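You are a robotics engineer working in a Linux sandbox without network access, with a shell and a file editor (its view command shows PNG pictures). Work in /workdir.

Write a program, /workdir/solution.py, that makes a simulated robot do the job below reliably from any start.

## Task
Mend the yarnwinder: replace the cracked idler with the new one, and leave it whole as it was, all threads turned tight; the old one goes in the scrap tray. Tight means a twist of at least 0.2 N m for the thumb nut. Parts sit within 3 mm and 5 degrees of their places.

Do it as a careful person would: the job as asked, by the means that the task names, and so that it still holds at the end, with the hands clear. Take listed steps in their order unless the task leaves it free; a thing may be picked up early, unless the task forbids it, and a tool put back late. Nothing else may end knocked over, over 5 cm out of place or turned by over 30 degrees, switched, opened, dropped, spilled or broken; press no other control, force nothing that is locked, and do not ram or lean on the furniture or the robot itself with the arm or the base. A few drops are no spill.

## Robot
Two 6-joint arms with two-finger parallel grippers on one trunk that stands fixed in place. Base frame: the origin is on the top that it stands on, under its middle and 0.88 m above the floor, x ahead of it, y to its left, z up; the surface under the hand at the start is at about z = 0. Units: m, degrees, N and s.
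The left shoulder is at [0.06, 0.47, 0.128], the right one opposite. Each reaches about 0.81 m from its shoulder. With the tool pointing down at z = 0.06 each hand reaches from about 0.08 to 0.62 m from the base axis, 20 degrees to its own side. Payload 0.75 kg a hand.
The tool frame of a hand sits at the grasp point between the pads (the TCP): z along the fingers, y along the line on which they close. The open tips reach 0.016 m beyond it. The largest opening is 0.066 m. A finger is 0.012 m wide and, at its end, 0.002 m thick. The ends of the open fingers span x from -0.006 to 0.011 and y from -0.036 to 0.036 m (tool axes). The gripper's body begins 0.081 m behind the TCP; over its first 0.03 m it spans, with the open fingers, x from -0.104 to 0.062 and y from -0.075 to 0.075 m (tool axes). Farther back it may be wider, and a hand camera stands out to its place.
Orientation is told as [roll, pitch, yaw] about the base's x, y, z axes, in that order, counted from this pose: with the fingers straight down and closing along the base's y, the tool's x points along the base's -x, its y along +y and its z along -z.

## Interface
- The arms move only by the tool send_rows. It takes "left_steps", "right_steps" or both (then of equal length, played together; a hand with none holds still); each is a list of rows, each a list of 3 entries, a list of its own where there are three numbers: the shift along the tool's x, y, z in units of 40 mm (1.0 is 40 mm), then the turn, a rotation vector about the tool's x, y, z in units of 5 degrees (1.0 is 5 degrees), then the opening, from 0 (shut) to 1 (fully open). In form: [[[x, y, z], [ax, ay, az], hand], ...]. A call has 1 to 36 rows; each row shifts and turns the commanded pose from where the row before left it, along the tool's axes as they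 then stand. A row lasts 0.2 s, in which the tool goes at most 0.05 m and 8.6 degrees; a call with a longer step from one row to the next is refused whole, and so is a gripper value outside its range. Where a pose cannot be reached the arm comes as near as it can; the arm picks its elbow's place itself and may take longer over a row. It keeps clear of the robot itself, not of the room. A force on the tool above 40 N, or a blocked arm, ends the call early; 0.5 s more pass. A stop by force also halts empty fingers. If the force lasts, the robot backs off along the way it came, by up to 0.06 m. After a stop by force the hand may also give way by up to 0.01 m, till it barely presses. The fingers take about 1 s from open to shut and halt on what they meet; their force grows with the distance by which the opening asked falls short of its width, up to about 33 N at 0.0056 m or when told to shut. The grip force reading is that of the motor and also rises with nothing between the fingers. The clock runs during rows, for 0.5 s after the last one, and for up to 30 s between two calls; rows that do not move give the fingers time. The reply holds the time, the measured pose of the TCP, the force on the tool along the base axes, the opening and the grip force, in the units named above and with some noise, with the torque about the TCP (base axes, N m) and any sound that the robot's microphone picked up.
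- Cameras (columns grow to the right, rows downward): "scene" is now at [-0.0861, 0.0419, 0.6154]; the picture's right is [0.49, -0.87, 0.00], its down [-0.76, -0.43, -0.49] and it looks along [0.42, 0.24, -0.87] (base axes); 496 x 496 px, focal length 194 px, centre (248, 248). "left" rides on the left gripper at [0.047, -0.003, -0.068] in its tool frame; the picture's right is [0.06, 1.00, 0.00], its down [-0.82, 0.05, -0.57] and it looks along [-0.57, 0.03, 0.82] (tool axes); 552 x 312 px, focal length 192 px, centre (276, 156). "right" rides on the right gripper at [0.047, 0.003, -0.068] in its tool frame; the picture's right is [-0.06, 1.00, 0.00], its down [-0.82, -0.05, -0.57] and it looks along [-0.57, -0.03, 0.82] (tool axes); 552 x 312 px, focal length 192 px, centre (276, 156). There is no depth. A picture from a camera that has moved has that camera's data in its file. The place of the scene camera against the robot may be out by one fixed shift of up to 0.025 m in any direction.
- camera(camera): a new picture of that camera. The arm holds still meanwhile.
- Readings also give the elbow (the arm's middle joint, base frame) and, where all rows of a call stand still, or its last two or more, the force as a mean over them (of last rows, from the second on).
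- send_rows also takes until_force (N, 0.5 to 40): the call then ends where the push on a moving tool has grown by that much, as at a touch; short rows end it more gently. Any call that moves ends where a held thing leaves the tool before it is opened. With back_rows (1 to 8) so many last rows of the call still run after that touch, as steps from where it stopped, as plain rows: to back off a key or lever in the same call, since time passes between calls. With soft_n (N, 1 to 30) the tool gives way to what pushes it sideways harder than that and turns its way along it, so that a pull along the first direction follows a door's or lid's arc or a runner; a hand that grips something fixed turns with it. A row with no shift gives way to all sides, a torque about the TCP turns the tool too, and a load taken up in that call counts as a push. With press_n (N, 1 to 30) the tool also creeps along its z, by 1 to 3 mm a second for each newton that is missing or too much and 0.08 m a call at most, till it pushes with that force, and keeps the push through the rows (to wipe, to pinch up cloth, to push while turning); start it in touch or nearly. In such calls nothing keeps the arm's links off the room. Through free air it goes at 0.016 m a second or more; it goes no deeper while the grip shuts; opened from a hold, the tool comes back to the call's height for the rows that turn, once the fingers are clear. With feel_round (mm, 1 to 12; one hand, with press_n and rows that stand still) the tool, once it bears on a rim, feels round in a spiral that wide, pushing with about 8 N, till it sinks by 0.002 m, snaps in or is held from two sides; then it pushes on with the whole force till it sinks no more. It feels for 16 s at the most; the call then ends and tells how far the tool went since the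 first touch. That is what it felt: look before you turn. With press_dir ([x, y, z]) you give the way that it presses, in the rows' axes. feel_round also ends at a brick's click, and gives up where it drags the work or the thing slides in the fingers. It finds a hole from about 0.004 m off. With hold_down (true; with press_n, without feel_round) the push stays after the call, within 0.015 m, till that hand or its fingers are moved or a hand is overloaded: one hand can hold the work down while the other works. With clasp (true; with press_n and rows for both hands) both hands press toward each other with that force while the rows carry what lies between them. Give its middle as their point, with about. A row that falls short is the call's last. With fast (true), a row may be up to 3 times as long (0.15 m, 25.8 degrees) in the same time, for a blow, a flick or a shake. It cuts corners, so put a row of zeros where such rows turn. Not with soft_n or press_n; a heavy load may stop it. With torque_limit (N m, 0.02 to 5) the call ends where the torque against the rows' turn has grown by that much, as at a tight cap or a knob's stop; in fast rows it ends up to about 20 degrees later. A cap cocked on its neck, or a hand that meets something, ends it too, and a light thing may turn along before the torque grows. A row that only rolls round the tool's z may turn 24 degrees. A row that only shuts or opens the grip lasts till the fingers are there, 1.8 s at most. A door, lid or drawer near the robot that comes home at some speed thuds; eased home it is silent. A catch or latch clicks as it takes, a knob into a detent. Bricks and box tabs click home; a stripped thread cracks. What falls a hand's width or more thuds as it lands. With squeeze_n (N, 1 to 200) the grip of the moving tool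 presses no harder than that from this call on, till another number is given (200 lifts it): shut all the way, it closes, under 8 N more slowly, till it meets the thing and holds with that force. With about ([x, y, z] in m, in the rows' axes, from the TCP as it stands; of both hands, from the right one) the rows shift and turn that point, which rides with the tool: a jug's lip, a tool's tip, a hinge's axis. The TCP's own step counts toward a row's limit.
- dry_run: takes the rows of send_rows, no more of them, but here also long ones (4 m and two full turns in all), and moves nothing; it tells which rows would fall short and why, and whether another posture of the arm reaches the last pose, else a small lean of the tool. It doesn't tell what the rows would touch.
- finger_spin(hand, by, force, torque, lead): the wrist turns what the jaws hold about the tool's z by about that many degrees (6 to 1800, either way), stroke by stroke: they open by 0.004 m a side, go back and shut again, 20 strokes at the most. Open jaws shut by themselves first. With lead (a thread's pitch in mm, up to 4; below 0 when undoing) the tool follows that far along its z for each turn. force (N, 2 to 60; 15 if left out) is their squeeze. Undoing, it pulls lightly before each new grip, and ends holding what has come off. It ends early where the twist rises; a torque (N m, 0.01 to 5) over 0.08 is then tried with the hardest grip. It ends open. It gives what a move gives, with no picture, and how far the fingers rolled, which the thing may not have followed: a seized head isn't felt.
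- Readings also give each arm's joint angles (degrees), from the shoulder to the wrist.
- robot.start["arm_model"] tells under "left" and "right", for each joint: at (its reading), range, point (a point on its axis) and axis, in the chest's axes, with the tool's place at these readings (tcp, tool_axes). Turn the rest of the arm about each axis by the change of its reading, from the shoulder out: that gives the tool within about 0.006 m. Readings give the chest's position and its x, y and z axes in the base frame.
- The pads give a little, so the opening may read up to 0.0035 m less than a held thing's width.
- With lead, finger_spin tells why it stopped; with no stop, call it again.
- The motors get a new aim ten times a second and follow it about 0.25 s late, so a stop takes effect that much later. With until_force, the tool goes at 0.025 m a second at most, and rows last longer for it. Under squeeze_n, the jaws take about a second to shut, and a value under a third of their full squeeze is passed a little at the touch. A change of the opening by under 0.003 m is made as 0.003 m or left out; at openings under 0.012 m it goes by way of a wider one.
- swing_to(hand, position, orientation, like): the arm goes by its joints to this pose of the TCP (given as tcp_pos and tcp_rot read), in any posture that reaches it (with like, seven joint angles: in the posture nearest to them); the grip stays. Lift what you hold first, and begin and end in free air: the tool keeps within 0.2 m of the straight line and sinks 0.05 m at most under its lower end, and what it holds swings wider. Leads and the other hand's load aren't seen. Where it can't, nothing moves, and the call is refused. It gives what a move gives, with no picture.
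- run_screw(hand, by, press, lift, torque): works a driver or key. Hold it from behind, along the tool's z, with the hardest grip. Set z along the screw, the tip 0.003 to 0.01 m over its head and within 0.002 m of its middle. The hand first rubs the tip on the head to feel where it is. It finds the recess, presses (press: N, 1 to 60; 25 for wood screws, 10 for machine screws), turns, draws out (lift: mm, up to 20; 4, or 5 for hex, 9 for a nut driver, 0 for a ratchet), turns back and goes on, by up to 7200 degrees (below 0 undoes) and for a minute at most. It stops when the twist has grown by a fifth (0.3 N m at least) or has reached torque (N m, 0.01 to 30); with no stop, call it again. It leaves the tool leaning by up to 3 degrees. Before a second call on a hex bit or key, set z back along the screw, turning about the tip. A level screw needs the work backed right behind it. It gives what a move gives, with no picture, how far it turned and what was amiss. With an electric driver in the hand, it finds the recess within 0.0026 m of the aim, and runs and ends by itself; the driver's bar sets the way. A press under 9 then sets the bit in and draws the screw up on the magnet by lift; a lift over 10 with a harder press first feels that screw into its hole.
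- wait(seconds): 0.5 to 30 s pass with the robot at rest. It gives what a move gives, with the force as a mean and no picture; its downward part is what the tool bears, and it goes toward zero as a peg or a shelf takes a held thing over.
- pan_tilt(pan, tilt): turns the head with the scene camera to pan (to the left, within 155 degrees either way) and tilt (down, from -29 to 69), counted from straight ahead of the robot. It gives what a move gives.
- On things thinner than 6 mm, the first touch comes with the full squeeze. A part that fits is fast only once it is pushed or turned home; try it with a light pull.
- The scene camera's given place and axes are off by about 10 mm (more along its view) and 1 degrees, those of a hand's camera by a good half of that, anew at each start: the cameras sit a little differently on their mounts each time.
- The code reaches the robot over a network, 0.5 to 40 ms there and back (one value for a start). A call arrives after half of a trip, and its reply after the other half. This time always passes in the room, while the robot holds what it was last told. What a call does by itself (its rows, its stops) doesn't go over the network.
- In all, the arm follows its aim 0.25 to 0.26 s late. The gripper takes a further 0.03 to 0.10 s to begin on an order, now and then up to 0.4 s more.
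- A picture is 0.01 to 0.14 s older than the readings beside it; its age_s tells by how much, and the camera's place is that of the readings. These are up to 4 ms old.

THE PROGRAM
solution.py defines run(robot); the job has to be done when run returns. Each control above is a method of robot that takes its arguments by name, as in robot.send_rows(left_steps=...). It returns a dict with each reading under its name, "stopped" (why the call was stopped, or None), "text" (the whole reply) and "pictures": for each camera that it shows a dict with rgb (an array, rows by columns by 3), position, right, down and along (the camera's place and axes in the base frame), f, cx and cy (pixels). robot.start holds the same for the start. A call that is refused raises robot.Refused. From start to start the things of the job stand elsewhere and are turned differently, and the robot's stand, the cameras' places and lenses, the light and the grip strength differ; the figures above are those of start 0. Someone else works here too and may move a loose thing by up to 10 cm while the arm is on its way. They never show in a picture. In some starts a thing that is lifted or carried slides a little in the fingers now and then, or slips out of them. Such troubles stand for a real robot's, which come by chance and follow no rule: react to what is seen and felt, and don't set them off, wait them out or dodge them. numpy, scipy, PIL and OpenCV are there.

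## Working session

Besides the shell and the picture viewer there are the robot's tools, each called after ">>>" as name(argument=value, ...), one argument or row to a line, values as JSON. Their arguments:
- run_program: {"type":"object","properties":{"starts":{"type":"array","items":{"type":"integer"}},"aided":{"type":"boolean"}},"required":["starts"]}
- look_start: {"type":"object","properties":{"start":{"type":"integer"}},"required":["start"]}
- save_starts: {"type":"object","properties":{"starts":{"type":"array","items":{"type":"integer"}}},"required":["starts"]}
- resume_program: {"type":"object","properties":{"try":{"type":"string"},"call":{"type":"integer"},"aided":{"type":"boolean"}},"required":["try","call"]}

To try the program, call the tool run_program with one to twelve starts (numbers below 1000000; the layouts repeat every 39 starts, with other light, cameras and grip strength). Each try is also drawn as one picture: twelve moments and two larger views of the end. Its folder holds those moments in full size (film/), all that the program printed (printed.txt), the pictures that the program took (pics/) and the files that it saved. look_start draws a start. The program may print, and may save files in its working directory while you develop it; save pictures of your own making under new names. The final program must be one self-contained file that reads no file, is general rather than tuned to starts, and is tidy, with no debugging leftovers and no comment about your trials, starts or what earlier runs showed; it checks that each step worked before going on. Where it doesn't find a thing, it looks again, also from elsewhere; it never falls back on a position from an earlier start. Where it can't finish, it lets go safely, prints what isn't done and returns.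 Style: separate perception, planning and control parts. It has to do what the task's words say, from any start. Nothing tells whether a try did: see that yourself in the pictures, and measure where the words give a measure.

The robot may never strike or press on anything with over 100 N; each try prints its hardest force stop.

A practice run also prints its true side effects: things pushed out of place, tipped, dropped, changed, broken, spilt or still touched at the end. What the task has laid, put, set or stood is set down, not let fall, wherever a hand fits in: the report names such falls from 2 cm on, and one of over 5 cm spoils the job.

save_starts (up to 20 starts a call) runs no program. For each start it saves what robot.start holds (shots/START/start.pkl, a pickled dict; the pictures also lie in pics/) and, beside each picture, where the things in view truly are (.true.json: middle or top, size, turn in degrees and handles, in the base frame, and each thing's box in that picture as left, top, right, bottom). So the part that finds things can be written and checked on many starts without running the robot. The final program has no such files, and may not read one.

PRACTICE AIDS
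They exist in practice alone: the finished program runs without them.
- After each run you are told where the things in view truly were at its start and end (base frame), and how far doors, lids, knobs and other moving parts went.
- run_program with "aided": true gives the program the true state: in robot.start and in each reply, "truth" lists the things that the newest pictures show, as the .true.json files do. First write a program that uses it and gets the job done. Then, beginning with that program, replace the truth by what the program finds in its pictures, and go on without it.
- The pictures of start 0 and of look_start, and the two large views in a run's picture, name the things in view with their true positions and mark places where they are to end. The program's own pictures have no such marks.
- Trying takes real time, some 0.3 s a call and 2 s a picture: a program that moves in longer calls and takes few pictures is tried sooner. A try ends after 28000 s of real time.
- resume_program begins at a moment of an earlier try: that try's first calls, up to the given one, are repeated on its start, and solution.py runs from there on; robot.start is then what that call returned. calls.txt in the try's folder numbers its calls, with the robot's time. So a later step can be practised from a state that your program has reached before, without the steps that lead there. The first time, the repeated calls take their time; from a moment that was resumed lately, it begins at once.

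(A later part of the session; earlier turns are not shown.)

```bash
cd /workdir; cat src/h_job.py
```

```text
# ======================================================================================================
# Control: the job
# ======================================================================================================

class Hands:
    """Finding, taking and placing things."""

    def __init__(self, robot):
        start = robot.start
        chain = Chain(start["arm_model"]["left"], start["chest position"])
        mount = inverse(pose_read(start, "left")) @ camera_pose(start["pictures"]["left"])
        self.robot, self.world = robot, World(chain, mount, camera_pose(start["pictures"]["scene"]))
        self.arm, self.lookout = Arm(robot, self.world), Lookout(robot, self.world)
        self.planner, self.astray = Planner(self.world, self.lookout.table), None

    def travel(self, goal):
        for leg in self.planner.route(goal):
            self.arm.follow(leg)

    def rise(self, by):
        self.arm.move(flat(z=by) @ self.arm.pose, 8, free=False)

    def locate(self, thing, view):
        """Finds a thing from this view, or else from higher up and from elsewhere."""
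        for number, view in enumerate([view] + self.planner.lookouts(thing)):
            self.travel(self.planner.view(view))
            if self.lookout.find(thing, anywhere=number > 0):
                return
        raise Failed(f"the {thing.name} was not found")

    def look(self, thing, slack=0.5):
        if not self.lookout.confirm(self.lookout.picture(), thing, slack):
            raise Upset(f"the {thing.name} is not where it was")

    def look_past(self, thing):
        """Looks at a thing under the held works, which the wrist turns aside for that."""
        centre = self.arm.aim
        for start, end in ((0, 35), (35, -35), (-35, 0)):
            self.arm.roll(centre, np.linspace(start, end, abs(end - start) // 5 + 1))
            if end:
                self.look(thing, 1)

    def grasp(self, thing, lift=0):
        return above(thing.pose, thing.grip.z + lift, thing.grip.x + thing.lean / 4, lean=thing.lean)

    def face(self, thing):
        """Chooses how the hand is to take a loose round thing, and turns the thing's frame that way."""
        loose = thing.period == 1 and thing.parent is None
        thing.lean = 22 if loose and self.planner.cramped(thing) else 0
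        if loose:
            thing.local = thing.local @ flat(yaw=self.planner.grasp_yaw(thing) - yaw_of(thing.local))

    def reach(self, thing):
        """Brings the open fingers round a thing."""
        arm, whole = self.arm, self.world.base if thing.rides_on(self.world.base) else thing
        self.face(thing)
        self.locate(whole, self.grasp(thing, 100))
        self.face(thing)
        arm.grip(thing.grip.opening)
        self.travel(self.grasp(thing, 25))
        self.look(whole, 2)
        arm.settle(self.grasp(thing, 22), 1.2)
        arm.move(self.grasp(thing), 6)
        self.centre(thing, whole)

    def centre(self, thing, whole):
        self.look(whole)
        self.arm.settle(self.grasp(thing))
        self.arm.relax()

    def lift(self, thing):
        """Shuts the fingers on a thing and lifts it a little."""
        arm, world = self.arm, self.world
        arm.grip(0)
        if abs(arm.width - thing.grip.width) > 5:
            arm.grip(thing.grip.opening)
            self.lose(thing)
            raise Upset(f"the fingers missed the {thing.name}")
        parent, local, start = thing.parent, thing.local, arm.pose
        world.attach(thing, world.hand, spread(1.5, 0.7, 1, thing.period > 1))
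        arm.load = thing.grip.weight
        arm.move(flat(z=11) @ start, 3, free=False)
        if thing is world.cover:
            for part in (world.crank, world.cone):
                world.loosen(part, spread(0.5, 1.5, 2))
        picture = self.lookout.picture()
        slid = inverse(thing.local)[2, 3] - thing.grip.z
        if slid > 6 or parent is world.base and not self.lookout.confirm(picture, world.base, 0.5):
            arm.move(flat(z=max(slid, 0)) @ start, 3, free=False)
            self.release(parent, local, spread(0.3 if parent else 5, 1), thing.grip.opening)
            raise Upset(f"the {thing.name} did not come away")

    def holding(self, place):
        """The tool pose that puts the held thing there."""
        return place @ inverse(self.world.held.local)

    def release(self, parent, local, deviations, opening=1):
        thing, self.arm.load = self.world.held, 0
        self.arm.relax()
        self.world.put(thing, parent, local, deviations)
        self.arm.grip(opening)

    def lower(self, place):
        """Lowers the held thing onto a place till it is borne. Gives its height over the place."""
        for depth in (3, 7, 11):
            self.arm.move(self.holding(place @ flat(z=-depth)), 2, free=False)
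            height = self.world.held.pose[2, 3] - place[2, 3]
            if height > 2 - depth:
                break
        return height

    def set_down(self, place, parent=None, opening=1):
        """Stands the held thing on the place, which is given on the parent, and lets go."""
        thing, surface = self.world.held, place if parent is None else parent.pose @ place
        self.arm.move(self.holding(surface @ flat(z=5)), 5)
        height = self.lower(surface)
        if height > 7:
            self.lookout.table.block(surface, 40, surface[2, 3] + height)
            raise Upset(f"something is under the {thing.name}")
        self.release(parent, place, spread(5, 0.1, 0.05), opening)
        self.rise(25)
        self.look(parent or thing, 2)
        if share([thing]) < 0.4:
            self.lose(thing)
            raise Upset(f"the {thing.name} is not where it was put")

    def lay_aside(self):
        spot = self.planner.free_spot()
        self.travel(self.holding(spot @ flat(z=20)))
        self.lookout.picture()
        self.set_down(spot)

    def lose(self, thing):
        self.astray, self.arm.load = thing, 0
        self.world.put(thing, None, levelled(thing.pose), Lookout.LEANING if thing is self.world.cover else Lookout.STANDING)

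    def recover(self):
        """After an upset: draws the hand back, and seeks a thing that has got away."""
        arm = self.arm
        if arm.bereft:
            self.lose(self.world.held)
        if not self.world.held and arm.opening == 0:
            arm.grip(1 if self.astray else np.clip((arm.width + 10) / FULL_OPENING, 0.6, 1))
        self.rise(np.clip(180 - arm.pose[2, 3], 1, 30))
        if self.astray:
            self.locate(self.astray, above(place_under(arm.pose), 160, -45))
            self.astray = None


class Job(Hands):
    """The steps of the repair. Each goes on from the state that it finds, so that it can be begun anew."""

    ATTEMPTS = 6
    STROKE = 20             # degrees each way; the fingers must miss the cone
    FIRM, TIGHT = 0.35, 0.45        # N m as read, of which the wrist's own friction is up to 0.15

    def survey(self):
        world, arm = self.world, self.arm
        if not world.base.known:
            self.lookout.begin()
        if np.linalg.norm(pose_read(self.robot.start, "right")[:2, 3] - world.base.pose[:2, 3]) < 400:
            self.robot.swing_to(hand="right", position=[0.3, -0.42, 0.33], orientation=[0, 0, 0])
        view = self.planner.view(above(world.base.pose, 265, -60))
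        arm.swing(view)
        self.locate(world.hand, view)
        self.locate(world.base, view)
        for x, z, yaw in ((-40, 220, 40), (-40, 220, -40), (-110, 170, 0)):
            arm.move(self.planner.view(above(world.base.pose, z, x, yaw=yaw)), 25)
            self.look(world.base)
        self.crank_yaw = yaw_of(world.crank.seen_from(world.base))
        for thing, turn in ((world.tray, -25), (world.new, 25)):
            xy = thing.pose[:2, 3]
            self.locate(thing, above(flat(*xy, 0, self.planner.bearing(xy) + turn), 180, -30))
        self.lookout.map_from_head()

    def take(self, thing):
        if self.world.held is not thing:
            self.reach(thing)
            if thing is self.world.nut and thing.parent is self.world.base:
                self.undo_nut()
            self.lift(thing)
        if thing.lean:
            self.lay_aside()
            self.take(thing)

    # ---- the nut

    @property
    def nut_gap(self):
        return self.world.nut.local[2, 3] - COVER_TOP

    def roll_nut(self, centre, angles, openings=None):
        """Turns the wrist, which ends with the nut in the fingers. Gives the twist."""
        self.arm.roll(centre, angles, openings)
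        if abs(self.arm.width - self.world.nut.grip.width) > 3:
            raise Upset("the fingers are not on the nut")
        return self.arm.twist

    def free_nut(self, centre):
        self.arm.send([self.arm.aim] * 4 + [centre], [self.world.nut.grip.opening] * 5)

    def measure_nut(self):
        self.world.loosen(self.world.nut, spread(z=1.5))
        self.centre(self.world.nut, self.world.base)

    def strokes(self, sense, count):
        """Turns the nut, in with sense 1 and out with -1, and measures it again. Tells whether it got firm."""
        centre, angles = self.arm.aim, sense * self.STROKE * np.array([1, 0, -1, -1, 0, 1, 1, 1])
        openings = [self.world.nut.grip.opening] * 3 + [0] * 5
        firm = any(self.roll_nut(centre, angles, openings) > self.FIRM and sense > 0 for _ in range(count))
        self.free_nut(centre)
        self.measure_nut()
        return firm

    def undo_nut(self):
        for _ in range(12):
            last = self.nut_gap > THREAD_TOP - COVER_TOP - 0.8
            self.strokes(-1, 20 if last else 10)
            if last:
                return
        raise Failed("the nut does not come off")

    def tighten_nut(self):
        """Turns the nut in till it is tight, or till it is firm and the fingers slide on it again and again."""
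        twists = []
        while max(twists, default=0) < self.TIGHT and sum(twist > self.FIRM for twist in twists) < 3:
            if len(twists) > 30:
                raise Upset("the nut does not get tight")
            twists.append(self.wring())
            if twists[-1] > self.FIRM:
                self.measure_nut()
        if self.nut_gap > 2.5:
            raise Upset("the nut binds before it is down")
        print(f"The nut is tight at a reading of {max(twists):.2f} N m.")

    def wring(self):
        """One stroke in small steps, which ends where the nut is tight or the fingers slide. Gives the greatest twist."""
        centre, angle, twist, most = self.arm.aim, -self.STROKE, 0, 0
        self.roll_nut(centre, [angle] * 5, [self.world.nut.grip.opening] + [0] * 4)
        while angle < self.STROKE and most < self.TIGHT and (most <= self.FIRM or twist > most - 0.07):
            angle = min(self.STROKE, angle + (10 if most < 0.25 else 3))
            twist = self.roll_nut(centre, [angle] * 3)
            most = max(most, twist)
        self.arm.roll(centre, [angle - 1.5])
        self.free_nut(centre)
        return most

    # ---- fitting parts

    def insert(self, seat, catches):
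        """Puts the held thing on the stud, down to the seat. catches are the heights over it where it may stick."""
        arm, world, thing = self.arm, self.world, self.world.held

        def over(lift, x=0, y=0, yaw=0):
            return self.holding(world.base.pose @ flat(x, y, seat + lift, yaw))

        def passes(catch):
            wiggles = [[over(catch - 6, size * np.cos(phase), size * np.sin(phase), world.laden * 2 * size * np.sin(2 * phase))
                        for phase in np.arange(12) * np.pi / 6] + [over(catch - 6)] for size in (0.8, 1.5, 2.2)]
            for way in [line_between(arm.pose, over(catch - 6), 2)] + wiggles:
                arm.follow(way, free=False)
                if thing.seen_from(world.base)[2, 3] - seat < catch - 2.5:
                    return True
            return False

        self.locate(world.base, over(max(55, catches[0] + 40)))
        for _ in range(4):
            self.travel(over(catches[0] + 30))
            if not world.laden:
                self.look(world.base)
            arm.move(over(catches[0] + 8), 6)
            (self.look_past if world.laden else self.look)(world.base)
            arm.settle(over(catches[0] + 3), 0.45)
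            if all(passes(catch) for catch in catches):
                break
        else:
            raise Upset(f"the {thing.name} does not go on")
        arm.move(over(-2), 3, free=False)
        self.release(world.base, flat(z=seat), spread(0.3, 3, 0.3, 0.3 * (thing.period > 1)), thing.grip.opening)
        self.look(world.base)
        if share([thing]) < 0.5:
            self.lose(thing)
        if self.astray or abs(thing.local[2, 3] - seat) > 1.5:
            raise Upset(f"the {thing.name} is not home")

    # ---- the steps

    def make_new_idler_handy(self):
        if self.world.held is None and self.planner.cramped(self.world.new):
            self.reach(self.world.new)
            self.lift(self.world.new)
        if self.world.held:
            self.lay_aside()

    def remove_nut(self):
        self.take(self.world.nut)
        self.lay_aside()

    def park_works(self):
        arm, world = self.arm, self.world
        self.take(world.cover)
        self.locate(world.tray, self.holding(world.tray.pose @ self.planner.stance() @ flat(15, 0, 45)))
        stance = self.planner.stance()

        def over(lift, x=0):
            return self.holding(world.tray.pose @ stance @ flat(x, 0, lift))

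        self.locate(world.tray, over(40, 15))
        self.travel(over(38))
        arm.settle(over(30), 1)
        if abs(self.lower(world.tray.pose @ stance)) > 4.5:
            raise Upset("the works do not come to stand on the tray")
        self.release(None, world.tray.pose @ stance, spread(3, 2, 2, 2))
        for part in (world.crank, world.cone):
            world.loosen(part, spread(1, 1.5, 4))
        self.rise(25)
        self.look(world.cover)

    def remove_old_idler(self):
        self.take(self.world.old)
        self.lay_aside()

    def fit_new_idler(self):
        self.take(self.world.new)
        self.insert(IDLER_SEAT, (STUD_TOP - IDLER_SEAT, STUD_SHOULDER - IDLER_SEAT))

    def refit_works(self):
        self.take(self.world.cover)
        self.insert(0, (STUD_TOP - COVER_FOOT, BASE_TOP - SHAFT_FOOT, STUD_SHOULDER - COVER_FOOT))

    def set_crank(self):
        arm, world, crank = self.arm, self.world, self.world.crank
        for _ in range(5):
            self.locate(world.base, above(world.base.pose, 170, -110))
            self.lookout.find_crank()
            off = wrapped(yaw_of(crank.seen_from(world.base)) - self.crank_yaw)
            if abs(off) < 2:
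                return
            self.reach(crank)
            centre = arm.aim
            arm.grip(0)
            arm.roll(centre, np.linspace(0, off, int(abs(off) / 4) + 2))
            arm.grip(crank.grip.opening)
            crank.local = crank.local @ flat(yaw=-off)
        raise Upset("the crank does not stay as it was")

    def refit_nut(self):
        nut = self.world.nut
        if nut.parent is self.world.base:
            self.reach(nut)
        else:
            self.take(nut)
            self.insert(THREAD_TOP, (STUD_TOP - THREAD_TOP,))
            self.centre(nut, self.world.base)
        for _ in range(12):
            if self.nut_gap < 2 or self.strokes(1, int(np.clip((self.nut_gap - 1.6) * 7, 1, 10))):
                return self.tighten_nut()
        raise Upset("the nut does not take the thread")

    def scrap_old_idler(self):
        world = self.world
        if (np.abs(world.old.seen_from(world.tray)[:3, 3]) < (22, 9, TRAY_FLOOR + 3)).all():
            return
        self.take(world.old)
        places = [flat(z=TRAY_FLOOR, yaw=yaw) for yaw in (90, -90)]
        place = min(places, key=lambda place: abs(self.planner.turn(world.tray.pose @ place)))
        self.locate(world.tray, self.holding(world.tray.pose @ place @ flat(z=70)))
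        self.travel(self.holding(world.tray.pose @ place @ flat(z=36)))
        self.look(world.tray, 2)
        self.set_down(place, world.tray, 0.9)

    def persist(self, step):
        for attempt in range(self.ATTEMPTS):
            try:
                if attempt:
                    self.recover()
                return step()
            except Upset as trouble:
                print(f"Beginning anew, because {trouble}.")
        raise Failed("it went wrong again and again")

    def let_go(self):
        """Sets down what the hand holds, in its proper way if that works, and draws the hand clear."""
        for way in (self.park_works if self.world.laden else self.lay_aside, self.lower_here):
            if self.world.held and not self.arm.bereft:
                with contextlib.suppress(Failed, self.robot.Refused):
                    way()
        with contextlib.suppress(Failed, self.robot.Refused):
            self.rise(max(220 - self.arm.pose[2, 3], 1))

    def lower_here(self):
        arm = self.arm
        while arm.pose[2, 3] > 15:
            goal = flat(z=-8) @ arm.pose
            arm.move(goal, 4, free=False)
            if arm.miss(goal)[2] < -5:
                break
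        self.release(None, self.world.held.pose, Lookout.STANDING)

    def steps(self):
        return [self.survey, self.make_new_idler_handy, self.remove_nut, self.park_works, self.remove_old_idler,
                self.fit_new_idler, self.refit_works, self.set_crank, self.refit_nut, self.scrap_old_idler, self.set_crank]


def run(robot):
    job = Job(robot)
    steps = job.steps()
    try:
        while steps:
            job.persist(steps[0])
            steps.pop(0)
        print("The yarnwinder is mended.")
    except (Failed, robot.Refused) as trouble:
        print(f"Stopped, because {trouble}. Not done:", ", ".join(step.__name__.replace("_", " ") for step in steps))
    job.let_go()
```

```bash
cd /workdir; cat src/f_planner.py src/g_arm.py
```

```text
# ======================================================================================================
# Planning
# ======================================================================================================

def gripper_boxes(width):
    """Corners of boxes round the gripper, in the frame of the place under its TCP."""
    half = width / 2
    boxes = [((-20, 20), (-75, 75), 75), ((-65, -30), (-25, 25), 62), ((0, 60), (-40, 40), 95),
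             ((60, 104), (-40, 40), 95)]
    for side in (-1, 1):
        boxes += [(xs, (side * half, side * (half + thick)), z)
                  for xs, thick, z in (((-10, 10), 9, -17), ((-16, 21), 21, 0), ((-28, 27), 28, 28))]
    return [np.array(list(itertools.product(xs, ys, [z]))) for xs, ys, z in boxes]


class Planner:
    """Chooses places and ways for the hand. A stand is a row of x, y and yaw."""

    TURN_LIMIT = 125        # of the hand against the arm
    HEADROOM = 14
    ARM, WRIST = 588, 72    # from shoulder to wrist at most; the wrist's height over the shoulder with the TCP at z = 0

    def __init__(self, world, table):
        self.world, self.table, self.shoulder = world, table, world.chain.points[0, :2]

    def bearing(self, xy):
        off = np.asarray(xy) - self.shoulder
        return np.degrees(np.arctan2(off[..., 1], off[..., 0]))

    def turn(self, place):
        return wrapped(yaw_of(place) - self.bearing(place[:2, 3]))

    def span(self, z):
        """How far from the shoulder the hand gets, pointing down at this height."""
        return np.sqrt(self.ARM ** 2 - (z + self.WRIST) ** 2)

    def ceiling(self, xy):
        """How high the hand gets over these points."""
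        return np.sqrt(np.maximum(self.ARM ** 2 - ((xy - self.shoulder) ** 2).sum(-1), 0)) - self.WRIST

    def underside(self, width, lean):
        world, solids = self.world, gripper_boxes(width)
        for thing in world.parts(world.held):
            solids += [carried(FINGERS_DOWN @ thing.seen_from(world.hand), solid.corners) for solid in thing.solids]
        image = plan_view([carried(leant(lean), corners) for corners in solids], np.array([-150, -150]), (61, 61), -1)
        rows, columns = np.nonzero(np.isfinite(image))
        return np.c_[Table.STEP * columns - 150, Table.STEP * rows - 150, image[rows, columns]]

    def floors(self, stands, width, lean, margins, without=None):
        """For each margin and stand, the TCP's height at which the hand or its load would come that near a thing."""
        heights, points = self.table.image(self.world, without), self.underside(width, lean)
        spots = (stands[:, :1] + 1j * stands[:, 1:2]
                 + np.exp(1j * np.radians(stands[:, 2:])) * (points[:, 0] + 1j * points[:, 1]))
        cells = ((np.stack([spots.real, spots.imag], -1) - Table.ORIGIN) / Table.STEP).round().astype(int)
        columns, rows = np.moveaxis(np.clip(cells, 0, Table.SIZE - 1), -1, 0)
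        discs = [cv2.getStructuringElement(cv2.MORPH_ELLIPSE, (2 * (margin // Table.STEP) + 1,) * 2) for margin in margins]
        return np.array([(cv2.dilate(heights, disc)[rows, columns] - points[:, 2]).max(1) for disc in discs])

    def room(self, stands, z, without=None, width=FULL_OPENING, lean=0):
        """How far, up to 40 mm, the open hand and its load keep from other things with the TCP at this height."""
        z = max(z, -self.underside(width, lean)[:, 2].min())
        return 5 * (self.floors(stands, width, lean, range(0, 36, 5), without) <= z + 4).sum(0)

    def route(self, goal):
        """Tool poses that lead to the goal in three legs: up, across and down. A load is kept as low as is safe."""
        start = self.world.hand.pose
        ends = np.array([[*tool[:3, 3], self.turn(place_under(tool))] for tool in (start, goal)])
        if np.linalg.norm(ends[1, :2] - ends[0, :2]) < 8 and abs(ends[1, 3] - ends[0, 3]) < 5:
            return [line_between(start, goal, 12)]
        count = int(max(np.linalg.norm(ends[1, :2] - ends[0, :2]) / 15, abs(ends[1, 3] - ends[0, 3]) / 4)) + 2
        x, y, z, turn = np.linspace(*ends, count).T
        stands = np.c_[x, y, turn + self.bearing(np.c_[x, y])]
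        floors = np.maximum(*[self.floors(stands, self.world.width, lean_of(tool), [15])[0]
                              for tool in (start, goal)]) + self.HEADROOM
        z = np.maximum(floors, z.min() if self.world.held else max(z.max(), floors.max()))
        z = np.minimum(np.maximum.accumulate(z), np.maximum.accumulate(z[::-1])[::-1])
        z = np.minimum(z, np.maximum(floors, self.ceiling(np.c_[x, y])))
        leans = np.linspace(lean_of(start), lean_of(goal), count)
        way = [above(flat(x, y, 0, yaw), height, lean=lean) for (x, y, yaw), height, lean in zip(stands, z, leans)]
        across = [pose for here, there in zip(way, way[1:]) for pose in line_between(here, there, 22)]
        up, down = line_between(start, way[0], 12), line_between(way[-1], goal, 12)
        legs = [up, across] if len(up) > 1 else [up + across]
        return legs + [down] if len(down) > 1 else legs[:-1] + [legs[-1] + down]

    def stands_at(self, centres):
        """Stands over the centres, with the hand turned every way that the arm allows."""
        turns = np.arange(-105, 106, 15)
        return np.c_[np.repeat(centres, len(turns), 0), (self.bearing(centres)[:, None] + turns).ravel()]

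    def swing_needed(self, stands):
        now = self.turn(place_under(self.world.hand.pose))
        return np.abs(wrapped(stands[:, 2] - self.bearing(stands[:, :2])) - now)

    def cramped(self, thing):
        """Whether a thing lies so close to the arm's pedestal that the hand has to lean away from that."""
        return np.linalg.norm(thing.pose[:2, 3] - self.shoulder) < 160

    def grasp_yaw(self, thing):
        """The yaw at which the hand has most room round a round thing, with both fingers at one height.

        Near the pedestal, the hand has to stay in line with the arm.
        """
        stands = self.stands_at(thing.pose[None, :2, 3])
        room = self.room(stands, thing.pose[2, 3] + thing.grip.z, thing, thing.grip.opening * FULL_OPENING, thing.lean)
        slant = np.abs([flat(yaw=yaw)[:3, 1] @ thing.pose[:3, 2] for yaw in stands[:, 2]])
        turns = np.abs(wrapped(stands[:, 2] - self.bearing(stands[:, :2])))
        cramp = np.maximum(np.minimum(150 + turns, 198) - thing.lean - np.linalg.norm(stands[0, :2] - self.shoulder), 0)
        return stands[np.argmax(room + 20 * (room > 0) - 60 * slant - 3 * cramp - self.swing_needed(stands) / 20), 2]

    def free_spot(self):
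        """A place on the bare table for the held thing, handy to the winder but clear of its tall parts."""
        world, centres = self.world, grid(np.arange(100, 421, 15), np.arange(-100, 451, 15))
        x, y, _ = carried(inverse(world.base.pose), np.c_[centres, np.zeros(len(centres))]).T
        reach = np.linalg.norm(centres - self.shoulder, axis=1)
        fit = (np.hypot(np.maximum(np.abs(x) - 120, 0), y) > 115) & (reach > 200) & (reach < 520)
        stands = self.stands_at(centres[fit & (np.linalg.norm(centres, axis=1) > 160)])
        room = self.room(stands, 0, lean=lean_of(inverse(world.held.local)))
        if room.max() < 15:
            raise Failed("there is no free spot on the table")
        way = np.linalg.norm(stands[:, :2] - world.hand.pose[:2, 3], axis=1)
        x, y, yaw = stands[np.argmax(room - way / 15 - self.swing_needed(stands) / 20)]
        return flat(x, y, 0, yaw)

    def stance(self):
        """How the works can stand on the tray, in its frame: the drive shaft in a corner, both wheels on the rim."""
        world = self.world
        options = [flat(yaw=half) @ flat(-36, -23.5 * side, -1.5, 20.5 * side) @ flat(-DRIVE_X)
                   for half in (0, 180) for side in (-1, 1)]
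        options = [option for option in options if abs(self.turn(world.tray.pose @ option)) < self.TURN_LIMIT]
        tools = [world.tray.pose @ option @ inverse(world.cover.local) for option in options]
        stands = np.array([[*tool[:2, 3], yaw_of(place_under(tool))] for tool in tools])
        tall = [carried(world.tray.pose @ option, [(DRIVE_X - 50, 0, 0), (DRIVE_X, 0, 0), (SPINDLE_X, 0, 0)])
                for option in options]
        apart = np.linalg.norm(np.array(tall) - world.new.pose[:3, 3], axis=-1).min(1)
        return options[np.argmax(self.room(stands, tools[0][2, 3], world.tray) + np.minimum(apart, 130) / 3
                                 - self.swing_needed(stands) / 20)]

    def view(self, tool):
        """The tool pose moved clear of all things, within reach, and aside where the held works would hide the view."""
        sides = [tool @ flat(y=side * self.world.laden * (40 + tool[2, 3] / 2)) for side in (-1, 1)]
        tool = min(sides, key=lambda pose: np.linalg.norm((pose - self.world.hand.pose)[:2, 3])
                   + 5 * max(np.linalg.norm(pose[:2, 3] - self.shoulder), 500))
        stand = np.array([[*tool[:2, 3], yaw_of(place_under(tool))]])
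        z = max(tool[2, 3], self.floors(stand, self.world.width, lean_of(tool), [15])[0, 0] + self.HEADROOM)
        off = tool[:2, 3] - self.shoulder
        return frame(tool[:3, :3], (*(self.shoulder + off * min(1, self.span(z) / np.linalg.norm(off))), z))

    def lookouts(self, thing):
        """High tool poses from which to seek a thing: first round where it was, then over the rest of the table."""
        x, y = np.clip(thing.pose[:2, 3], (150, -20), (360, 400))
        centres = [(x, y, 0), (x, y, 70), (x, y, -70), (200, 120, -30), (250, 330, 0), (250, 330, -80)]
        return [above(flat(x, y, 0, self.bearing((x, y)) + turn), 240, -50) for x, y, turn in centres]


# ======================================================================================================
# Control: the arm
# ======================================================================================================

def pose_read(reply, side):
    rot = Rotation.from_euler("xyz", reply[side + "_tcp_rot"], degrees=True).as_matrix()
    return frame(rot, 1000 * np.array(reply[side + "_tcp_pos"])) @ FINGERS_DOWN


def camera_pose(shot):
    rot = Rotation.from_matrix(np.transpose([shot["right"], shot["down"], shot["along"]])).as_matrix()
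    return frame(rot, 1000 * np.array(shot["position"]))


class Arm:
    """The left arm. Its soft joints trail their aim, by friction either way, by the load and by a learnt droop."""

    FRICTION = np.radians([0.13, 0.95, 0.55, 0.12, 0.25, 0.1])
    STIFFNESS = 137e3       # N mm / rad

    def __init__(self, robot, world):
        self.robot, self.world, self.chain = robot, world, world.chain
        self.droop, self.opening, self.load = np.zeros(6), 1.0, 0.0
        self.read(robot.start)
        self.aim = self.chain.pose(self.joints)

    @property
    def pose(self):
        return self.world.hand.pose

    @property
    def lag(self):
        return self.chain.solve(self.aim, self.joints) - self.joints

    @property
    def bereft(self):
        return self.world.held is not None and self.width < self.world.held.grip.width - 10

    def read(self, reply):
        self.joints = self.chain.solve(pose_read(reply, "left"), np.radians(reply["left_joint angles"])[Chain.JOINTS])
        self.width, self.twist = 1000 * reply["left_width"], reply["left_torque"][2]
        self.world.arm_moved(self.joints, self.width)
        trouble = reply["stopped"] or "out of reach" in reply["text"] and "a pose was out of reach"
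        if trouble:
            self.aim = self.chain.pose(self.joints + (0 if reply["stopped"] else self.give(self.joints)))
        if self.bereft:
            raise Upset(f"the {self.world.held.name} slipped out of the fingers")
        if trouble:
            raise Upset("the arm was stopped: " + trouble)

    def joints_for(self, goal, near):
        return self.chain.solve(goal, near + self.world.joint_error) - self.world.joint_error

    def give(self, joints):
        """How far the joints rest from their aim, friction aside."""
        tool, twists = self.chain.forward(joints)
        return self.droop + self.load / self.STIFFNESS * twists.T @ (0, 0, 1, tool[1, 3], -tool[0, 3], 0)

    def send(self, aims, openings=None):
        """Plays commanded poses, one a row."""
        rows = list(zip(aims, openings or [self.opening] * len(aims)))
        for first in range(0, len(rows), 36):
            steps = []
            for aim, self.opening in rows[first:first + 36]:
                step, self.aim = step_between(self.aim, aim), aim
                steps.append([(step[:3] / 40).tolist(), (np.degrees(step[3:]) / 5).tolist(), float(self.opening)])
            self.read(self.robot.send_rows(left_steps=steps))

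    def swing(self, goal):
        joints = self.joints_for(goal, self.joints)
        self.aim = self.chain.pose(joints + self.give(joints))
        self.read(self.robot.swing_to(
            hand="left", position=(self.aim[:3, 3] / 1000).tolist(), like=np.insert(np.degrees(joints), 2, 0).tolist(),
            orientation=Rotation.from_matrix((self.aim @ FINGERS_DOWN)[:3, :3]).as_euler("xyz", degrees=True).tolist()))

    def follow(self, poses, free=True):
        """Leads the tool through the poses, aiming each joint past its place by its friction."""
        joints, sense, run, aims = self.joints, np.zeros(6), np.zeros(6), []
        for pose in poses:
            change = self.joints_for(pose, joints) - joints
            turning = np.where(np.abs(change) > np.radians(0.05) / len(poses), np.sign(change), sense)
            joints, sense, run = joints + change, turning, np.where(turning == sense, run, 0) + np.abs(change)
            aim = self.chain.pose(joints + self.give(joints) + sense * self.FRICTION)
            aims += line_between(aims[-1] if aims else self.aim, aim, 45, 8)
        self.send(aims)
        if free:
            surplus = self.lag - self.give(self.joints) - sense * self.FRICTION
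            self.droop += (run > np.radians(0.25)) * np.clip(surplus, -0.008, 0.008) * (0.1, 0.4, 0.3, 0.1, 0.1, 0.1)

    def move(self, goal, pace=15, free=True):
        self.follow(line_between(self.pose, goal, pace), free)

    def miss(self, goal):
        return step_between(goal, self.pose)

    def settle(self, goal, within=0.7):
        for _ in range(5):
            miss = self.miss(goal)
            if np.linalg.norm(miss[:2]) < within and abs(miss[2]) < 1.5 and np.abs(miss[3:]).max() < np.radians(0.6):
                break
            self.move(goal)

    def relax(self):
        """Takes back the push on whatever the tool touches."""
        self.send(line_between(self.aim, self.chain.pose(self.joints + self.give(self.joints)), 45, 8))

    def grip(self, opening):
        self.send([self.aim] * 4, [opening] * 4)

    def roll(self, centre, angles, openings=None):
        """Turns the wrist alone, to each of the angles from the aim centre; positive is clockwise from above."""
        self.send([centre @ flat(yaw=angle) for angle in angles], openings)
```

```bash
cd /workdir; cat src/a_geometry.py src/b_models.py src/c_pictures.py
```

```text
"""Mends the yarnwinder with the left arm.

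The thumb nut comes off, the wheel cover is lifted together with the wheels, crank and cone (the
"works") and stood on the scrap tray, the idlers are swapped, and all goes back in reverse order.

Lengths are in mm and poses are 4 x 4 matrices. The winder's frame has its origin on the table under
the idler's stud, with x toward the cone.
"""
import contextlib
import itertools
from collections import namedtuple

import cv2
import numpy as np
from scipy.spatial import ConvexHull
from scipy.spatial.transform import Rotation


class Failed(Exception):
    """A step could not be done."""


class Upset(Failed):
    """Something is not as expected, and the step has to begin anew."""


# ======================================================================================================
# Geometry
# ======================================================================================================

FINGERS_DOWN = np.diag([-1.0, 1.0, -1.0, 1.0])


def frame(rot=np.eye(3), pos=(0, 0, 0)):
    pose = np.eye(4)
    pose[:3, :3], pose[:3, 3] = rot, pos
    return pose


def flat(x=0, y=0, z=0, yaw=0):
    cos, sin = np.cos(np.radians(yaw)), np.sin(np.radians(yaw))
    return frame([[cos, -sin, 0], [sin, cos, 0], [0, 0, 1]], (x, y, z))


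def leant(angle):
    """A pose with its z leaning toward x."""
    return frame(Rotation.from_euler("y", angle, degrees=True).as_matrix())


def yaw_of(pose):
    return np.degrees(np.arctan2(pose[1, 0], pose[0, 0]))


def tilt_of(pose):
    return np.degrees(np.arccos(np.clip(pose[2, 2], -1, 1)))


def lean_of(tool):
    """How far the hand leans the way its camera looks."""
    return np.degrees(np.arcsin(np.clip(tool[2, 0], -1, 1)))


def levelled(pose):
    """The pose on the table right under this one."""
    return flat(pose[0, 3], pose[1, 3], 0, yaw_of(pose))


def above(place, z, x=0, y=0, yaw=0, lean=0):
    """Tool pose with the fingers down over a place; the camera looks along the place's x."""
    return place @ flat(x, y, z, yaw) @ leant(lean) @ FINGERS_DOWN


def place_under(tool):
    return levelled(tool @ FINGERS_DOWN)


def wrapped(angle):
    return (angle + 180) % 360 - 180


def inverse(pose):
    return frame(pose[:3, :3].T, -pose[:3, :3].T @ pose[:3, 3])


def carried(pose, points):
    return np.asarray(points) @ pose[:3, :3].T + pose[:3, 3]


def turn_of(rot):
    return Rotation.from_matrix(rot).as_rotvec()


def nudged(pose, step):
    """The pose after a shift and a turn (rotation vector) in its own axes."""
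    return pose @ frame(Rotation.from_rotvec(step[3:]).as_matrix(), step[:3])


def step_between(start, end):
    change = inverse(start) @ end
    return np.r_[change[:3, 3], turn_of(change[:3, :3])]


def line_between(start, end, shift, turn=5.0):
    """Poses on the straight way to end, at most shift mm and turn degrees apart."""
    step = step_between(start, end)
    count = int(np.ceil(max(1, np.linalg.norm(step[:3]) / shift, np.degrees(np.linalg.norm(step[3:])) / turn)))
    return [nudged(start, step * k / count) for k in range(1, count + 1)]


def grid(xs, ys):
    return np.stack(np.meshgrid(xs, ys), -1).reshape(-1, 2)


class Chain:
    """Kinematics of one arm."""

    JOINTS = [0, 1, 3, 4, 5, 6]

    def __init__(self, model, chest):
        self.rest = np.radians(model["at"])[self.JOINTS]
        self.points = 1000 * (np.array(model["point"])[self.JOINTS] + chest)
        self.axes = np.array(model["axis"], float)[self.JOINTS]
        self.axes /= np.linalg.norm(self.axes, axis=1, keepdims=True)
        self.tool = frame(Rotation.from_matrix(np.transpose(model["tool_axes"])).as_matrix(),
                          1000 * (np.array(model["tcp"]) + chest))

    def forward(self, joints):
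        """The tool's pose, and each joint's twist (velocity at the origin, axis) as a column."""
        link, twists = np.eye(4), []
        turns = Rotation.from_rotvec(self.axes * (joints - self.rest)[:, None]).as_matrix()
        for point, axis, turn in zip(self.points, self.axes, turns):
            twists.append((carried(link, point), link[:3, :3] @ axis))
            link = link @ frame(turn, point - turn @ point)
        points, axes = np.transpose(twists, (1, 0, 2))
        return link @ self.tool, np.c_[np.cross(points, axes), axes].T

    def pose(self, joints):
        return self.forward(joints)[0]

    def solve(self, goal, joints):
        for _ in range(30):
            pose, twists = self.forward(joints)
            turn = turn_of(goal[:3, :3] @ pose[:3, :3].T)
            step = np.linalg.solve(twists, np.r_[goal[:3, 3] - pose[:3, 3] - np.cross(turn, pose[:3, 3]), turn])
            joints = joints + step / max(1, 3 * np.abs(step).max())
            if np.abs(step).max() < 1e-5:
                return joints
        raise Upset("a pose is out of the arm's reach")


# ======================================================================================================
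# Perception: shapes and colours of the things
# ======================================================================================================

PAINTS = {
    "any": (128, 128, 128), "table": (95, 165, 152), "base": (64, 100, 118), "base side": (46, 84, 96),
    "cover": (163, 174, 145), "cover side": (126, 143, 116), "cone": (146, 164, 147), "red": (160, 68, 66),
    "red side": (96, 45, 40), "knob": (150, 145, 100), "brass": (100, 84, 32), "black": (34, 42, 38),
    "hole": (62, 68, 54), "white": (195, 216, 201), "brown": (82, 69, 49), "yellow": (172, 173, 116),
    "tray": (108, 51, 49), "brass side": (92, 92, 44),
}
SCATTER = {"brass": (1.4, 2.5, 1.6), "brass side": (2, 2, 1.8)}     # where a paint varies more than most
PAINT = {name: index for index, name in enumerate(PAINTS)}


class Hull:
    """A convex solid. Its lines, pairs of end points, are the edges to look for in a picture."""

    rough = 0.15            # how far its edges may lie off the true ones

    def __init__(self, corners, side, top=None, lines=()):
        self.corners, self.lines = np.array(corners, float), np.array(lines, float).reshape(-1, 2, 3)
        self.planes = np.unique(ConvexHull(self.corners).equations.round(6), axis=0)
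        self.side, self.top = PAINT[side], PAINT[top or side]

    def hit(self, eye, rays):
        slope = rays @ self.planes[:, :3].T
        depth = -(self.planes[:, :3] @ eye + self.planes[:, 3]) / np.where(slope == 0, 1e-12, slope)
        entry = np.where(slope < 0, depth, -np.inf)
        near, far = entry.max(1), np.where(slope >= 0, depth, np.inf).min(1)
        paint = np.where(self.planes[entry.argmax(1), 2] > 0.7, self.top, self.side)
        return np.where((near < far) & (near > 0), near, np.inf), paint

    def edges(self, eye, spacing):
        """Points on the edges, each with its tangent."""
        return np.vstack([np.zeros((0, 6))] + [points_along(start, end, spacing) for start, end in self.lines])


class Round:
    """An upright cylinder or cone frustum. edges names those to look for: foot, top and sides."""

    def __init__(self, x, heights, radii, side, top=None, edges="foot top sides", rough=Hull.rough):
        self.rough = rough
        self.x, self.heights, self.radii = x, np.array(heights, float), np.ones(2) * radii
        self.side, self.top, self.sought = PAINT[side], PAINT[top or side], edges.split()
        self.taper = (self.radii[1] - self.radii[0]) / (self.heights[1] - self.heights[0])
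        self.corners = np.vstack([self.rim(end, 12)[:, :3] for end in (0, 1)])

    def rim(self, end, count):
        angles = np.arange(count) * 2 * np.pi / count
        cos, sin, radius = np.cos(angles), np.sin(angles), self.radii[end]
        return np.c_[self.x + radius * cos, radius * sin, np.full(count, self.heights[end]), -sin, cos, 0 * cos]

    def hit(self, eye, rays):
        off, radius = eye[:2] - (self.x, 0), self.radii[0] + self.taper * (eye[2] - self.heights[0])
        a = (rays[:, :2] ** 2).sum(1) - (self.taper * rays[:, 2]) ** 2
        b = rays[:, :2] @ off - radius * self.taper * rays[:, 2]
        end = int(eye[2] > self.heights[1])
        with np.errstate(all="ignore"):
            wall = (-b - np.sqrt(b * b - a * (off @ off - radius ** 2))) / a
            z = eye[2] + wall * rays[:, 2]
            wall = np.where((wall > 0) & (z >= self.heights[0]) & (z <= self.heights[1]), wall, np.inf)
            cap = (self.heights[end] - eye[2]) / rays[:, 2]
            inside = np.linalg.norm(off + cap[:, None] * rays[:, :2], axis=1) < self.radii[end]
            cap = np.where(inside & (cap > 0), cap, np.inf)
        return np.minimum(wall, cap), np.where(cap < wall, self.top, self.side)

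    def edges(self, eye, spacing):
        """Points on the rims and on the outline as seen from eye, each with its tangent."""
        found = [self.rim(end, max(12, int(2 * np.pi * self.radii[end] / spacing)))
                 for end, name in enumerate(("foot", "top")) if name in self.sought]
        off, radius = eye[:2] - (self.x, 0), self.radii[0] + self.taper * (eye[2] - self.heights[0])
        if "sides" in self.sought and np.linalg.norm(off) > abs(radius):
            for angle in np.arctan2(off[1], off[0]) + np.array([-1, 1]) * np.arccos(radius / np.linalg.norm(off)):
                ends = np.c_[self.x + self.radii * np.cos(angle), self.radii * np.sin(angle), self.heights]
                found.append(points_along(*ends, spacing))
        return np.vstack([np.zeros((0, 6))] + found)


class Squashed:
    """A soft solid, pressed narrower along y."""

    def __init__(self, solid, factor):
        self.solid, self.scale, self.rough = solid, np.array([1, factor, 1]), solid.rough
        self.corners = solid.corners * self.scale

    def hit(self, eye, rays):
        return self.solid.hit(eye / self.scale, rays / self.scale)

    def edges(self, eye, spacing):
        return self.solid.edges(eye / self.scale, spacing) * np.tile(self.scale, 2)


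def points_along(start, end, spacing):
    count = max(1, int(np.linalg.norm(end - start) / spacing))
    return np.c_[start + np.outer((np.arange(count) + 0.5) / count, end - start), np.tile(end - start, (count, 1))]


def box(xs, ys, zs, side, top=None, lines=None):
    corners = list(itertools.product(xs, ys, zs))
    if lines is None:
        lines = [(corners[k], corners[k | bit]) for k in range(8) for bit in (1, 2, 4) if not k & bit]
    return Hull(corners, side, top, lines)


def spot(x, z, radius, paint):
    """A round patch or hole in a level face."""
    return Round(x, (z, z + 0.05), radius, paint, edges="top")


def idler_shape(tyre, hub):
    return [Round(0, (0, 1.1), (26, 27), tyre, edges=""), Round(0, (1.1, 14), 27, tyre),
            Round(0, (14, 15.5), (27, 25), tyre, edges=""), spot(0, 15.5, 18.5, hub), spot(0, 15.55, 5.6, "hole")]


def tray_shape():
    solids = [box((-45, 45), (-32, 32), (0, TRAY_FLOOR), "tray", lines=())]
    for yaw in (0, 90, 180, 270):
        foot, rim, half = (36, 37.5, 48) if yaw % 180 else (49.4, 49.9, 35.5)
        faces = [(foot, 0), (rim, 28)]
        corners = [(x - inward, y, z) for x, z in faces for inward in (0, 4) for y in (-half, half)]
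        lines = [((x, 10 - half, z), (x, half - 10, z)) for x, z in faces]
        solids.append(Hull(carried(flat(yaw=yaw), corners), "tray", lines=carried(flat(yaw=yaw), lines)))
    return solids


def finger_shape(width):
    """Both fingers in the tool's frame, at this opening."""
    blade = np.array([(6.2, -0.1, 16.85), (-3.5, -0.1, 16.85), (-26.9, 6.4, -47), (6.2, 2.2, 16.85),
                      (15.5, 22.8, -30), (-3.5, 2.2, 16.85), (-26.9, 25, -47), (15.5, 5, -30), (14, 7, -60),
                      (14, 25, -60)])
    knuckle = np.array([(x, y, z) for x, z in ((14, -28), (24, -41), (28, -50), (26, -60), (8, -60)) for y in (5, 24)])
    rail = np.array(list(itertools.product((-20, 20), (0, 75 - width / 2), (-81, -60))))
    solids = []
    for side in (-1, 1):
        corners, *others = [(part + (1.8, width / 2, 0)) * (1, side, 1) for part in (blade, knuckle, rail)]
        solids.append(Hull(corners, "black", lines=corners[[(0, 1), (1, 2), (3, 4)], :]))
        solids += [Hull(part, "any") for part in others]
    return solids


DRIVE_X, SPINDLE_X = -55.4, 47.0    # the shafts, along the winder
BASE_TOP, IDLER_SEAT, STUD_TOP, COVER_FOOT, COVER_TOP = 24.0, 27.0, 66.5, 46.0, 55.0
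SHAFT_FOOT, THREAD_TOP, STUD_SHOULDER, TRAY_FLOOR = 9.0, 62.3, 54.0, 4.0
SEATS = {"nut": THREAD_TOP, "old idler": IDLER_SEAT, "new idler": IDLER_SEAT}       # where they rest loose on the stud

SHAPES = {
    "base": [box((-109.5, 130.5), (-48, 48), (0, BASE_TOP), "base side", "base"),
             box((-101.2, -90), (-27, 27), (BASE_TOP, 45.8), "base side", "base"),
             box((79.1, 90.5), (-27, 27), (BASE_TOP, 45.8), "base side", "base"),
             spot(DRIVE_X, BASE_TOP, 4.4, "black"), spot(SPINDLE_X, BASE_TOP, 4.4, "black"),
             Round(0, (BASE_TOP, 26.2), 9, "brass", edges="foot top"),
             Round(0, (26.2, STUD_SHOULDER), 4, "any", edges=""), Round(0, (STUD_SHOULDER, STUD_TOP), 3, "any", edges=""),
             Round(115, (BASE_TOP, 100), 2, "any", edges=""), Round(115, (100, 117), 8, "any", edges="")],
    "cover": [box((-101.5, 90.5), (-27, 27), (COVER_FOOT, COVER_TOP), "cover side", "cover"), spot(0, COVER_TOP, 5.7, "hole")],
    "crank": [Round(0, (SHAFT_FOOT, 27), 4, "any", edges=""), Round(0, (27, 43), 27, "any", edges=""),
              Round(0, (56, 86), 11, "red side", "red"), box((-55.5, 0), (-7, 7), (80, 86), "red side", "red"),
              Round(-47.5, (86, 115), 8.1, "knob", edges="sides")],
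    "cone": [Round(0, (SHAFT_FOOT, 27), 4, "any", edges=""), Round(0, (27, 43), 19, "any", edges=""),
             Round(0, (57, 60), 24, "cone", edges="top"), Round(0, (60, 65), (24, 17.6), "cone", edges=""),
             Round(0, (65, 136), (17.6, 14.55), "cone"), Round(0, (136, 140.5), (14.55, 12.3), "cone", edges="top")],
    "nut": [Round(0, (0, 3.6), 9, "any", edges=""), Round(0, (3.6, 13.5), 13.4, "brass side", "brass", rough=0.6),
            Round(0, (13.5, 13.55), 4.3, "any", edges="")],
    "old idler": idler_shape("brown", "yellow"),
    "new idler": idler_shape("black", "white"),
    "tray": tray_shape(),
}

PERIODS = {"tray": 180, "nut": 1, "cone": 1, "old idler": 1, "new idler": 1}    # degrees; 1 for what is round

FULL_OPENING = 66.0
Grip = namedtuple("Grip", "x z width opening weight")   # the TCP in the thing's frame, the held width, the opening, N
GRIPS = {"nut": Grip(0, 21, 26.5, 0.54, 0.5), "cover": Grip(-12.4, 61.5, 53, 1, 4.4), "crank": Grip(0, 88, 21, 0.6, 0),
         "old idler": Grip(1.6, 19.5, 50, 1, 0.4), "new idler": Grip(1.6, 19.5, 50, 1, 0.4)}


# ======================================================================================================
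# Perception: pictures
# ======================================================================================================

GAMMA = 2.2


def shade(rgb):
    """Two hue numbers and a brightness, each in units of its usual scatter on one paint."""
    log = np.log(np.asarray(rgb, np.float32) + 25)
    return np.stack([(log[..., 0] - log[..., 1]) / 0.17, (log[..., 2] - log[..., 1]) / 0.09, log.mean(-1) / 0.35], -1)


SHADES = shade(list(PAINTS.values()))
SCATTERS = np.array([SCATTER.get(name, (1, 1, 1)) for name in PAINTS])


def misfit(shades, paints):
    return (((shades - SHADES[paints]) / SCATTERS[paints]) ** 2).sum(-1) / 2


def bare(shades):
    """Where the shades are those of the table top."""
    return (np.abs(shades - SHADES[PAINT["table"]]) < (1.6, 2.2, 1.5)).all(-1)


class Picture:
    """A picture, with its colours balanced on the table top."""

    def __init__(self, shot, camera):
        self.camera, self.focal = camera, shot["f"]
        self.centre = np.array([shot["cx"], shot["cy"]]) - 0.5
        rgb = shot["rgb"].astype(np.float32)
        self.size = np.array(rgb.shape[1::-1])
        table = bare(shade(rgb))
        if table.mean() > 0.02:
            rgb *= (PAINTS["table"] / np.median(rgb[table], axis=0)).astype(np.float32)
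        self.light, self.shades = (rgb / 255) ** GAMMA, shade(rgb)      # shades are NaN where the hand hides the view

    def pixels(self, points):
        return self.focal * points[..., :2] / np.maximum(points[..., 2:], 1) + self.centre

    def rays(self, pixels):
        return np.c_[(pixels - self.centre) / self.focal, np.ones(len(pixels))]

    def shows(self, pixels, border=0):
        return ((pixels >= border) & (pixels <= self.size - 1 - border)).all(-1)

    def shades_at(self, pixels):
        columns, rows = np.moveaxis(np.clip(pixels.round().astype(int), 0, self.size - 1), -1, 0)
        return self.shades[rows, columns]

    def match(self, points, paints):
        """Scores each row of points by how well the picture has their paints; rare paints count for more."""
        if len(paints) > 300:
            points, paints = points[:, ::2], paints[::2]
        pixels = self.pixels(carried(inverse(self.camera.pose), points))
        scores = np.exp(-misfit(self.shades_at(pixels), paints))
        weights = 1 / np.sqrt(np.bincount(paints)[paints])
        return np.where(self.shows(pixels) & ~np.isnan(scores), scores, 0.2) @ weights / weights.sum()

    def find_edges(self, pixels, normals, paints, reach):
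        """Seeks along each normal the border between the two paints: how far off it is, and how sure."""
        steps = np.arange(-np.ceil(reach.max()) - 3, np.ceil(reach.max()) + 3.1, 0.5)
        lines, across = pixels[:, None] + steps[:, None] * normals[:, None], normals[:, None, ::-1] * (1, -1)
        profile = sum(cv2.remap(self.light, (lines + k * across).astype(np.float32), None, cv2.INTER_LINEAR,
                                borderMode=cv2.BORDER_REPLICATE) for k in (-1, 0, 1)) / 3
        near, far, steps = profile[:, 1:-9], profile[:, 9:-1], steps[5:-5]
        change = np.linalg.norm(far - near, axis=-1, keepdims=True) + 1e-6
        slopes = profile[:, 4:] - profile[:, :-4]
        before, here, after = [(slopes[:, k:k + len(steps)] * (far - near) / change).sum(-1) for k in (2, 3, 4)]

        near, far = 255 * near ** (1 / GAMMA), 255 * far ** (1 / GAMMA)
        contrast = np.maximum(np.linalg.norm(far - near, axis=-1) * here / change[..., 0], 0)
        near, far = shade(near), shade(far)
        match = 1 / (1 + misfit(near, paints[:, :1])) / (1 + misfit(far, paints[:, 1:]))
        expected = (SHADES[paints[:, 1]] - SHADES[paints[:, 0]])[:, None]
        sense = ((far - near) * expected).sum(-1) / (
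            np.linalg.norm(far - near, axis=-1) * np.linalg.norm(expected, axis=-1) + 1e-9)
        score = contrast / (contrast + 15) * match * sense * np.exp(-0.5 * (steps / reach[:, None]) ** 2)
        score *= (here >= before) & (here > after) & (sense > 0.3) & (np.abs(steps) <= reach[:, None] + 0.5)

        best = np.arange(len(pixels)), score.argmax(1)
        offset = steps[best[1]] + 0.25 * (before - after)[best] / np.minimum((before + after - 2 * here)[best], -1e-6)
        weight = (score[best] > 0.04) * np.minimum(1, 4 * match[best]) / (1 + (20 / (contrast[best] + 1e-6)) ** 2)
        return np.where(weight > 0, offset, 0), weight


def cast(bodies, rays):
    """Depth, paint and body index (-1: none) where each ray first meets the (pose, solids) bodies."""
    depth, paint, index = np.full(len(rays), np.inf), np.full(len(rays), PAINT["table"]), np.full(len(rays), -1)
    directions = rays / np.linalg.norm(rays, axis=1, keepdims=True)
    for number, (pose, solids) in enumerate(bodies):
        eye = inverse(pose)[:3, 3]
        for solid in solids:
            middle = solid.corners.mean(0)
            radius, middle = np.linalg.norm(solid.corners - middle, axis=1).max(), carried(pose, middle)
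            near = np.flatnonzero(middle @ middle - (directions @ middle) ** 2 < radius ** 2)
            if len(near):
                hits, paints = solid.hit(eye, rays[near] @ pose[:3, :3])
                first = hits < depth[near]
                depth[near[first]], paint[near[first]], index[near[first]] = hits[first], paints[first], number
    return depth, paint, index


def visible_edges(picture, bodies, sought):
    """Edge points of the sought bodies that show clearly: body index, point, normal, paint on either side,
    and the roughness in pixels."""
    index, samples = [], []
    for number in sought:
        pose, solids = bodies[number]
        spacing = np.clip(np.linalg.norm(pose[:3, 3]) / 60, 1.5, 5)
        for solid in solids:
            local = solid.edges(inverse(pose)[:3, 3], spacing)
            samples.append(np.c_[carried(pose, local[:, :3]), local[:, 3:] @ pose[:3, :3].T, np.full(len(local), solid.rough)])
            index += [number] * len(local)
    samples = np.vstack(samples)
    inside = (samples[:, 2] > 15) & picture.shows(picture.pixels(samples[:, :3]), 4)
    index, points, tangents = np.array(index)[inside], samples[inside, :3], samples[inside, 3:6]
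    rough = samples[inside, 6] * picture.focal / points[:, 2]
    normals = (tangents[:, :2] * points[:, 2:] - points[:, :2] * tangents[:, 2:])[:, ::-1] * (-1, 1)
    normals /= np.linalg.norm(normals, axis=1, keepdims=True) + 1e-12
    probes = np.vstack([picture.pixels(points) + side * normals for side in (0, -0.7, 0.7, -2.5, 2.5)])
    depth, paint, _ = [part.reshape(5, -1) for part in cast(bodies, picture.rays(probes))]
    clear = (depth[0] > points[:, 2] - 2) & (paint[1] != paint[2]) & (paint[1:3] == paint[3:5]).all(0)
    clear &= (paint[1:3] != PAINT["any"]).all(0)
    return index[clear], points[clear], normals[clear], paint[1:3].T[clear], rough[clear]
```

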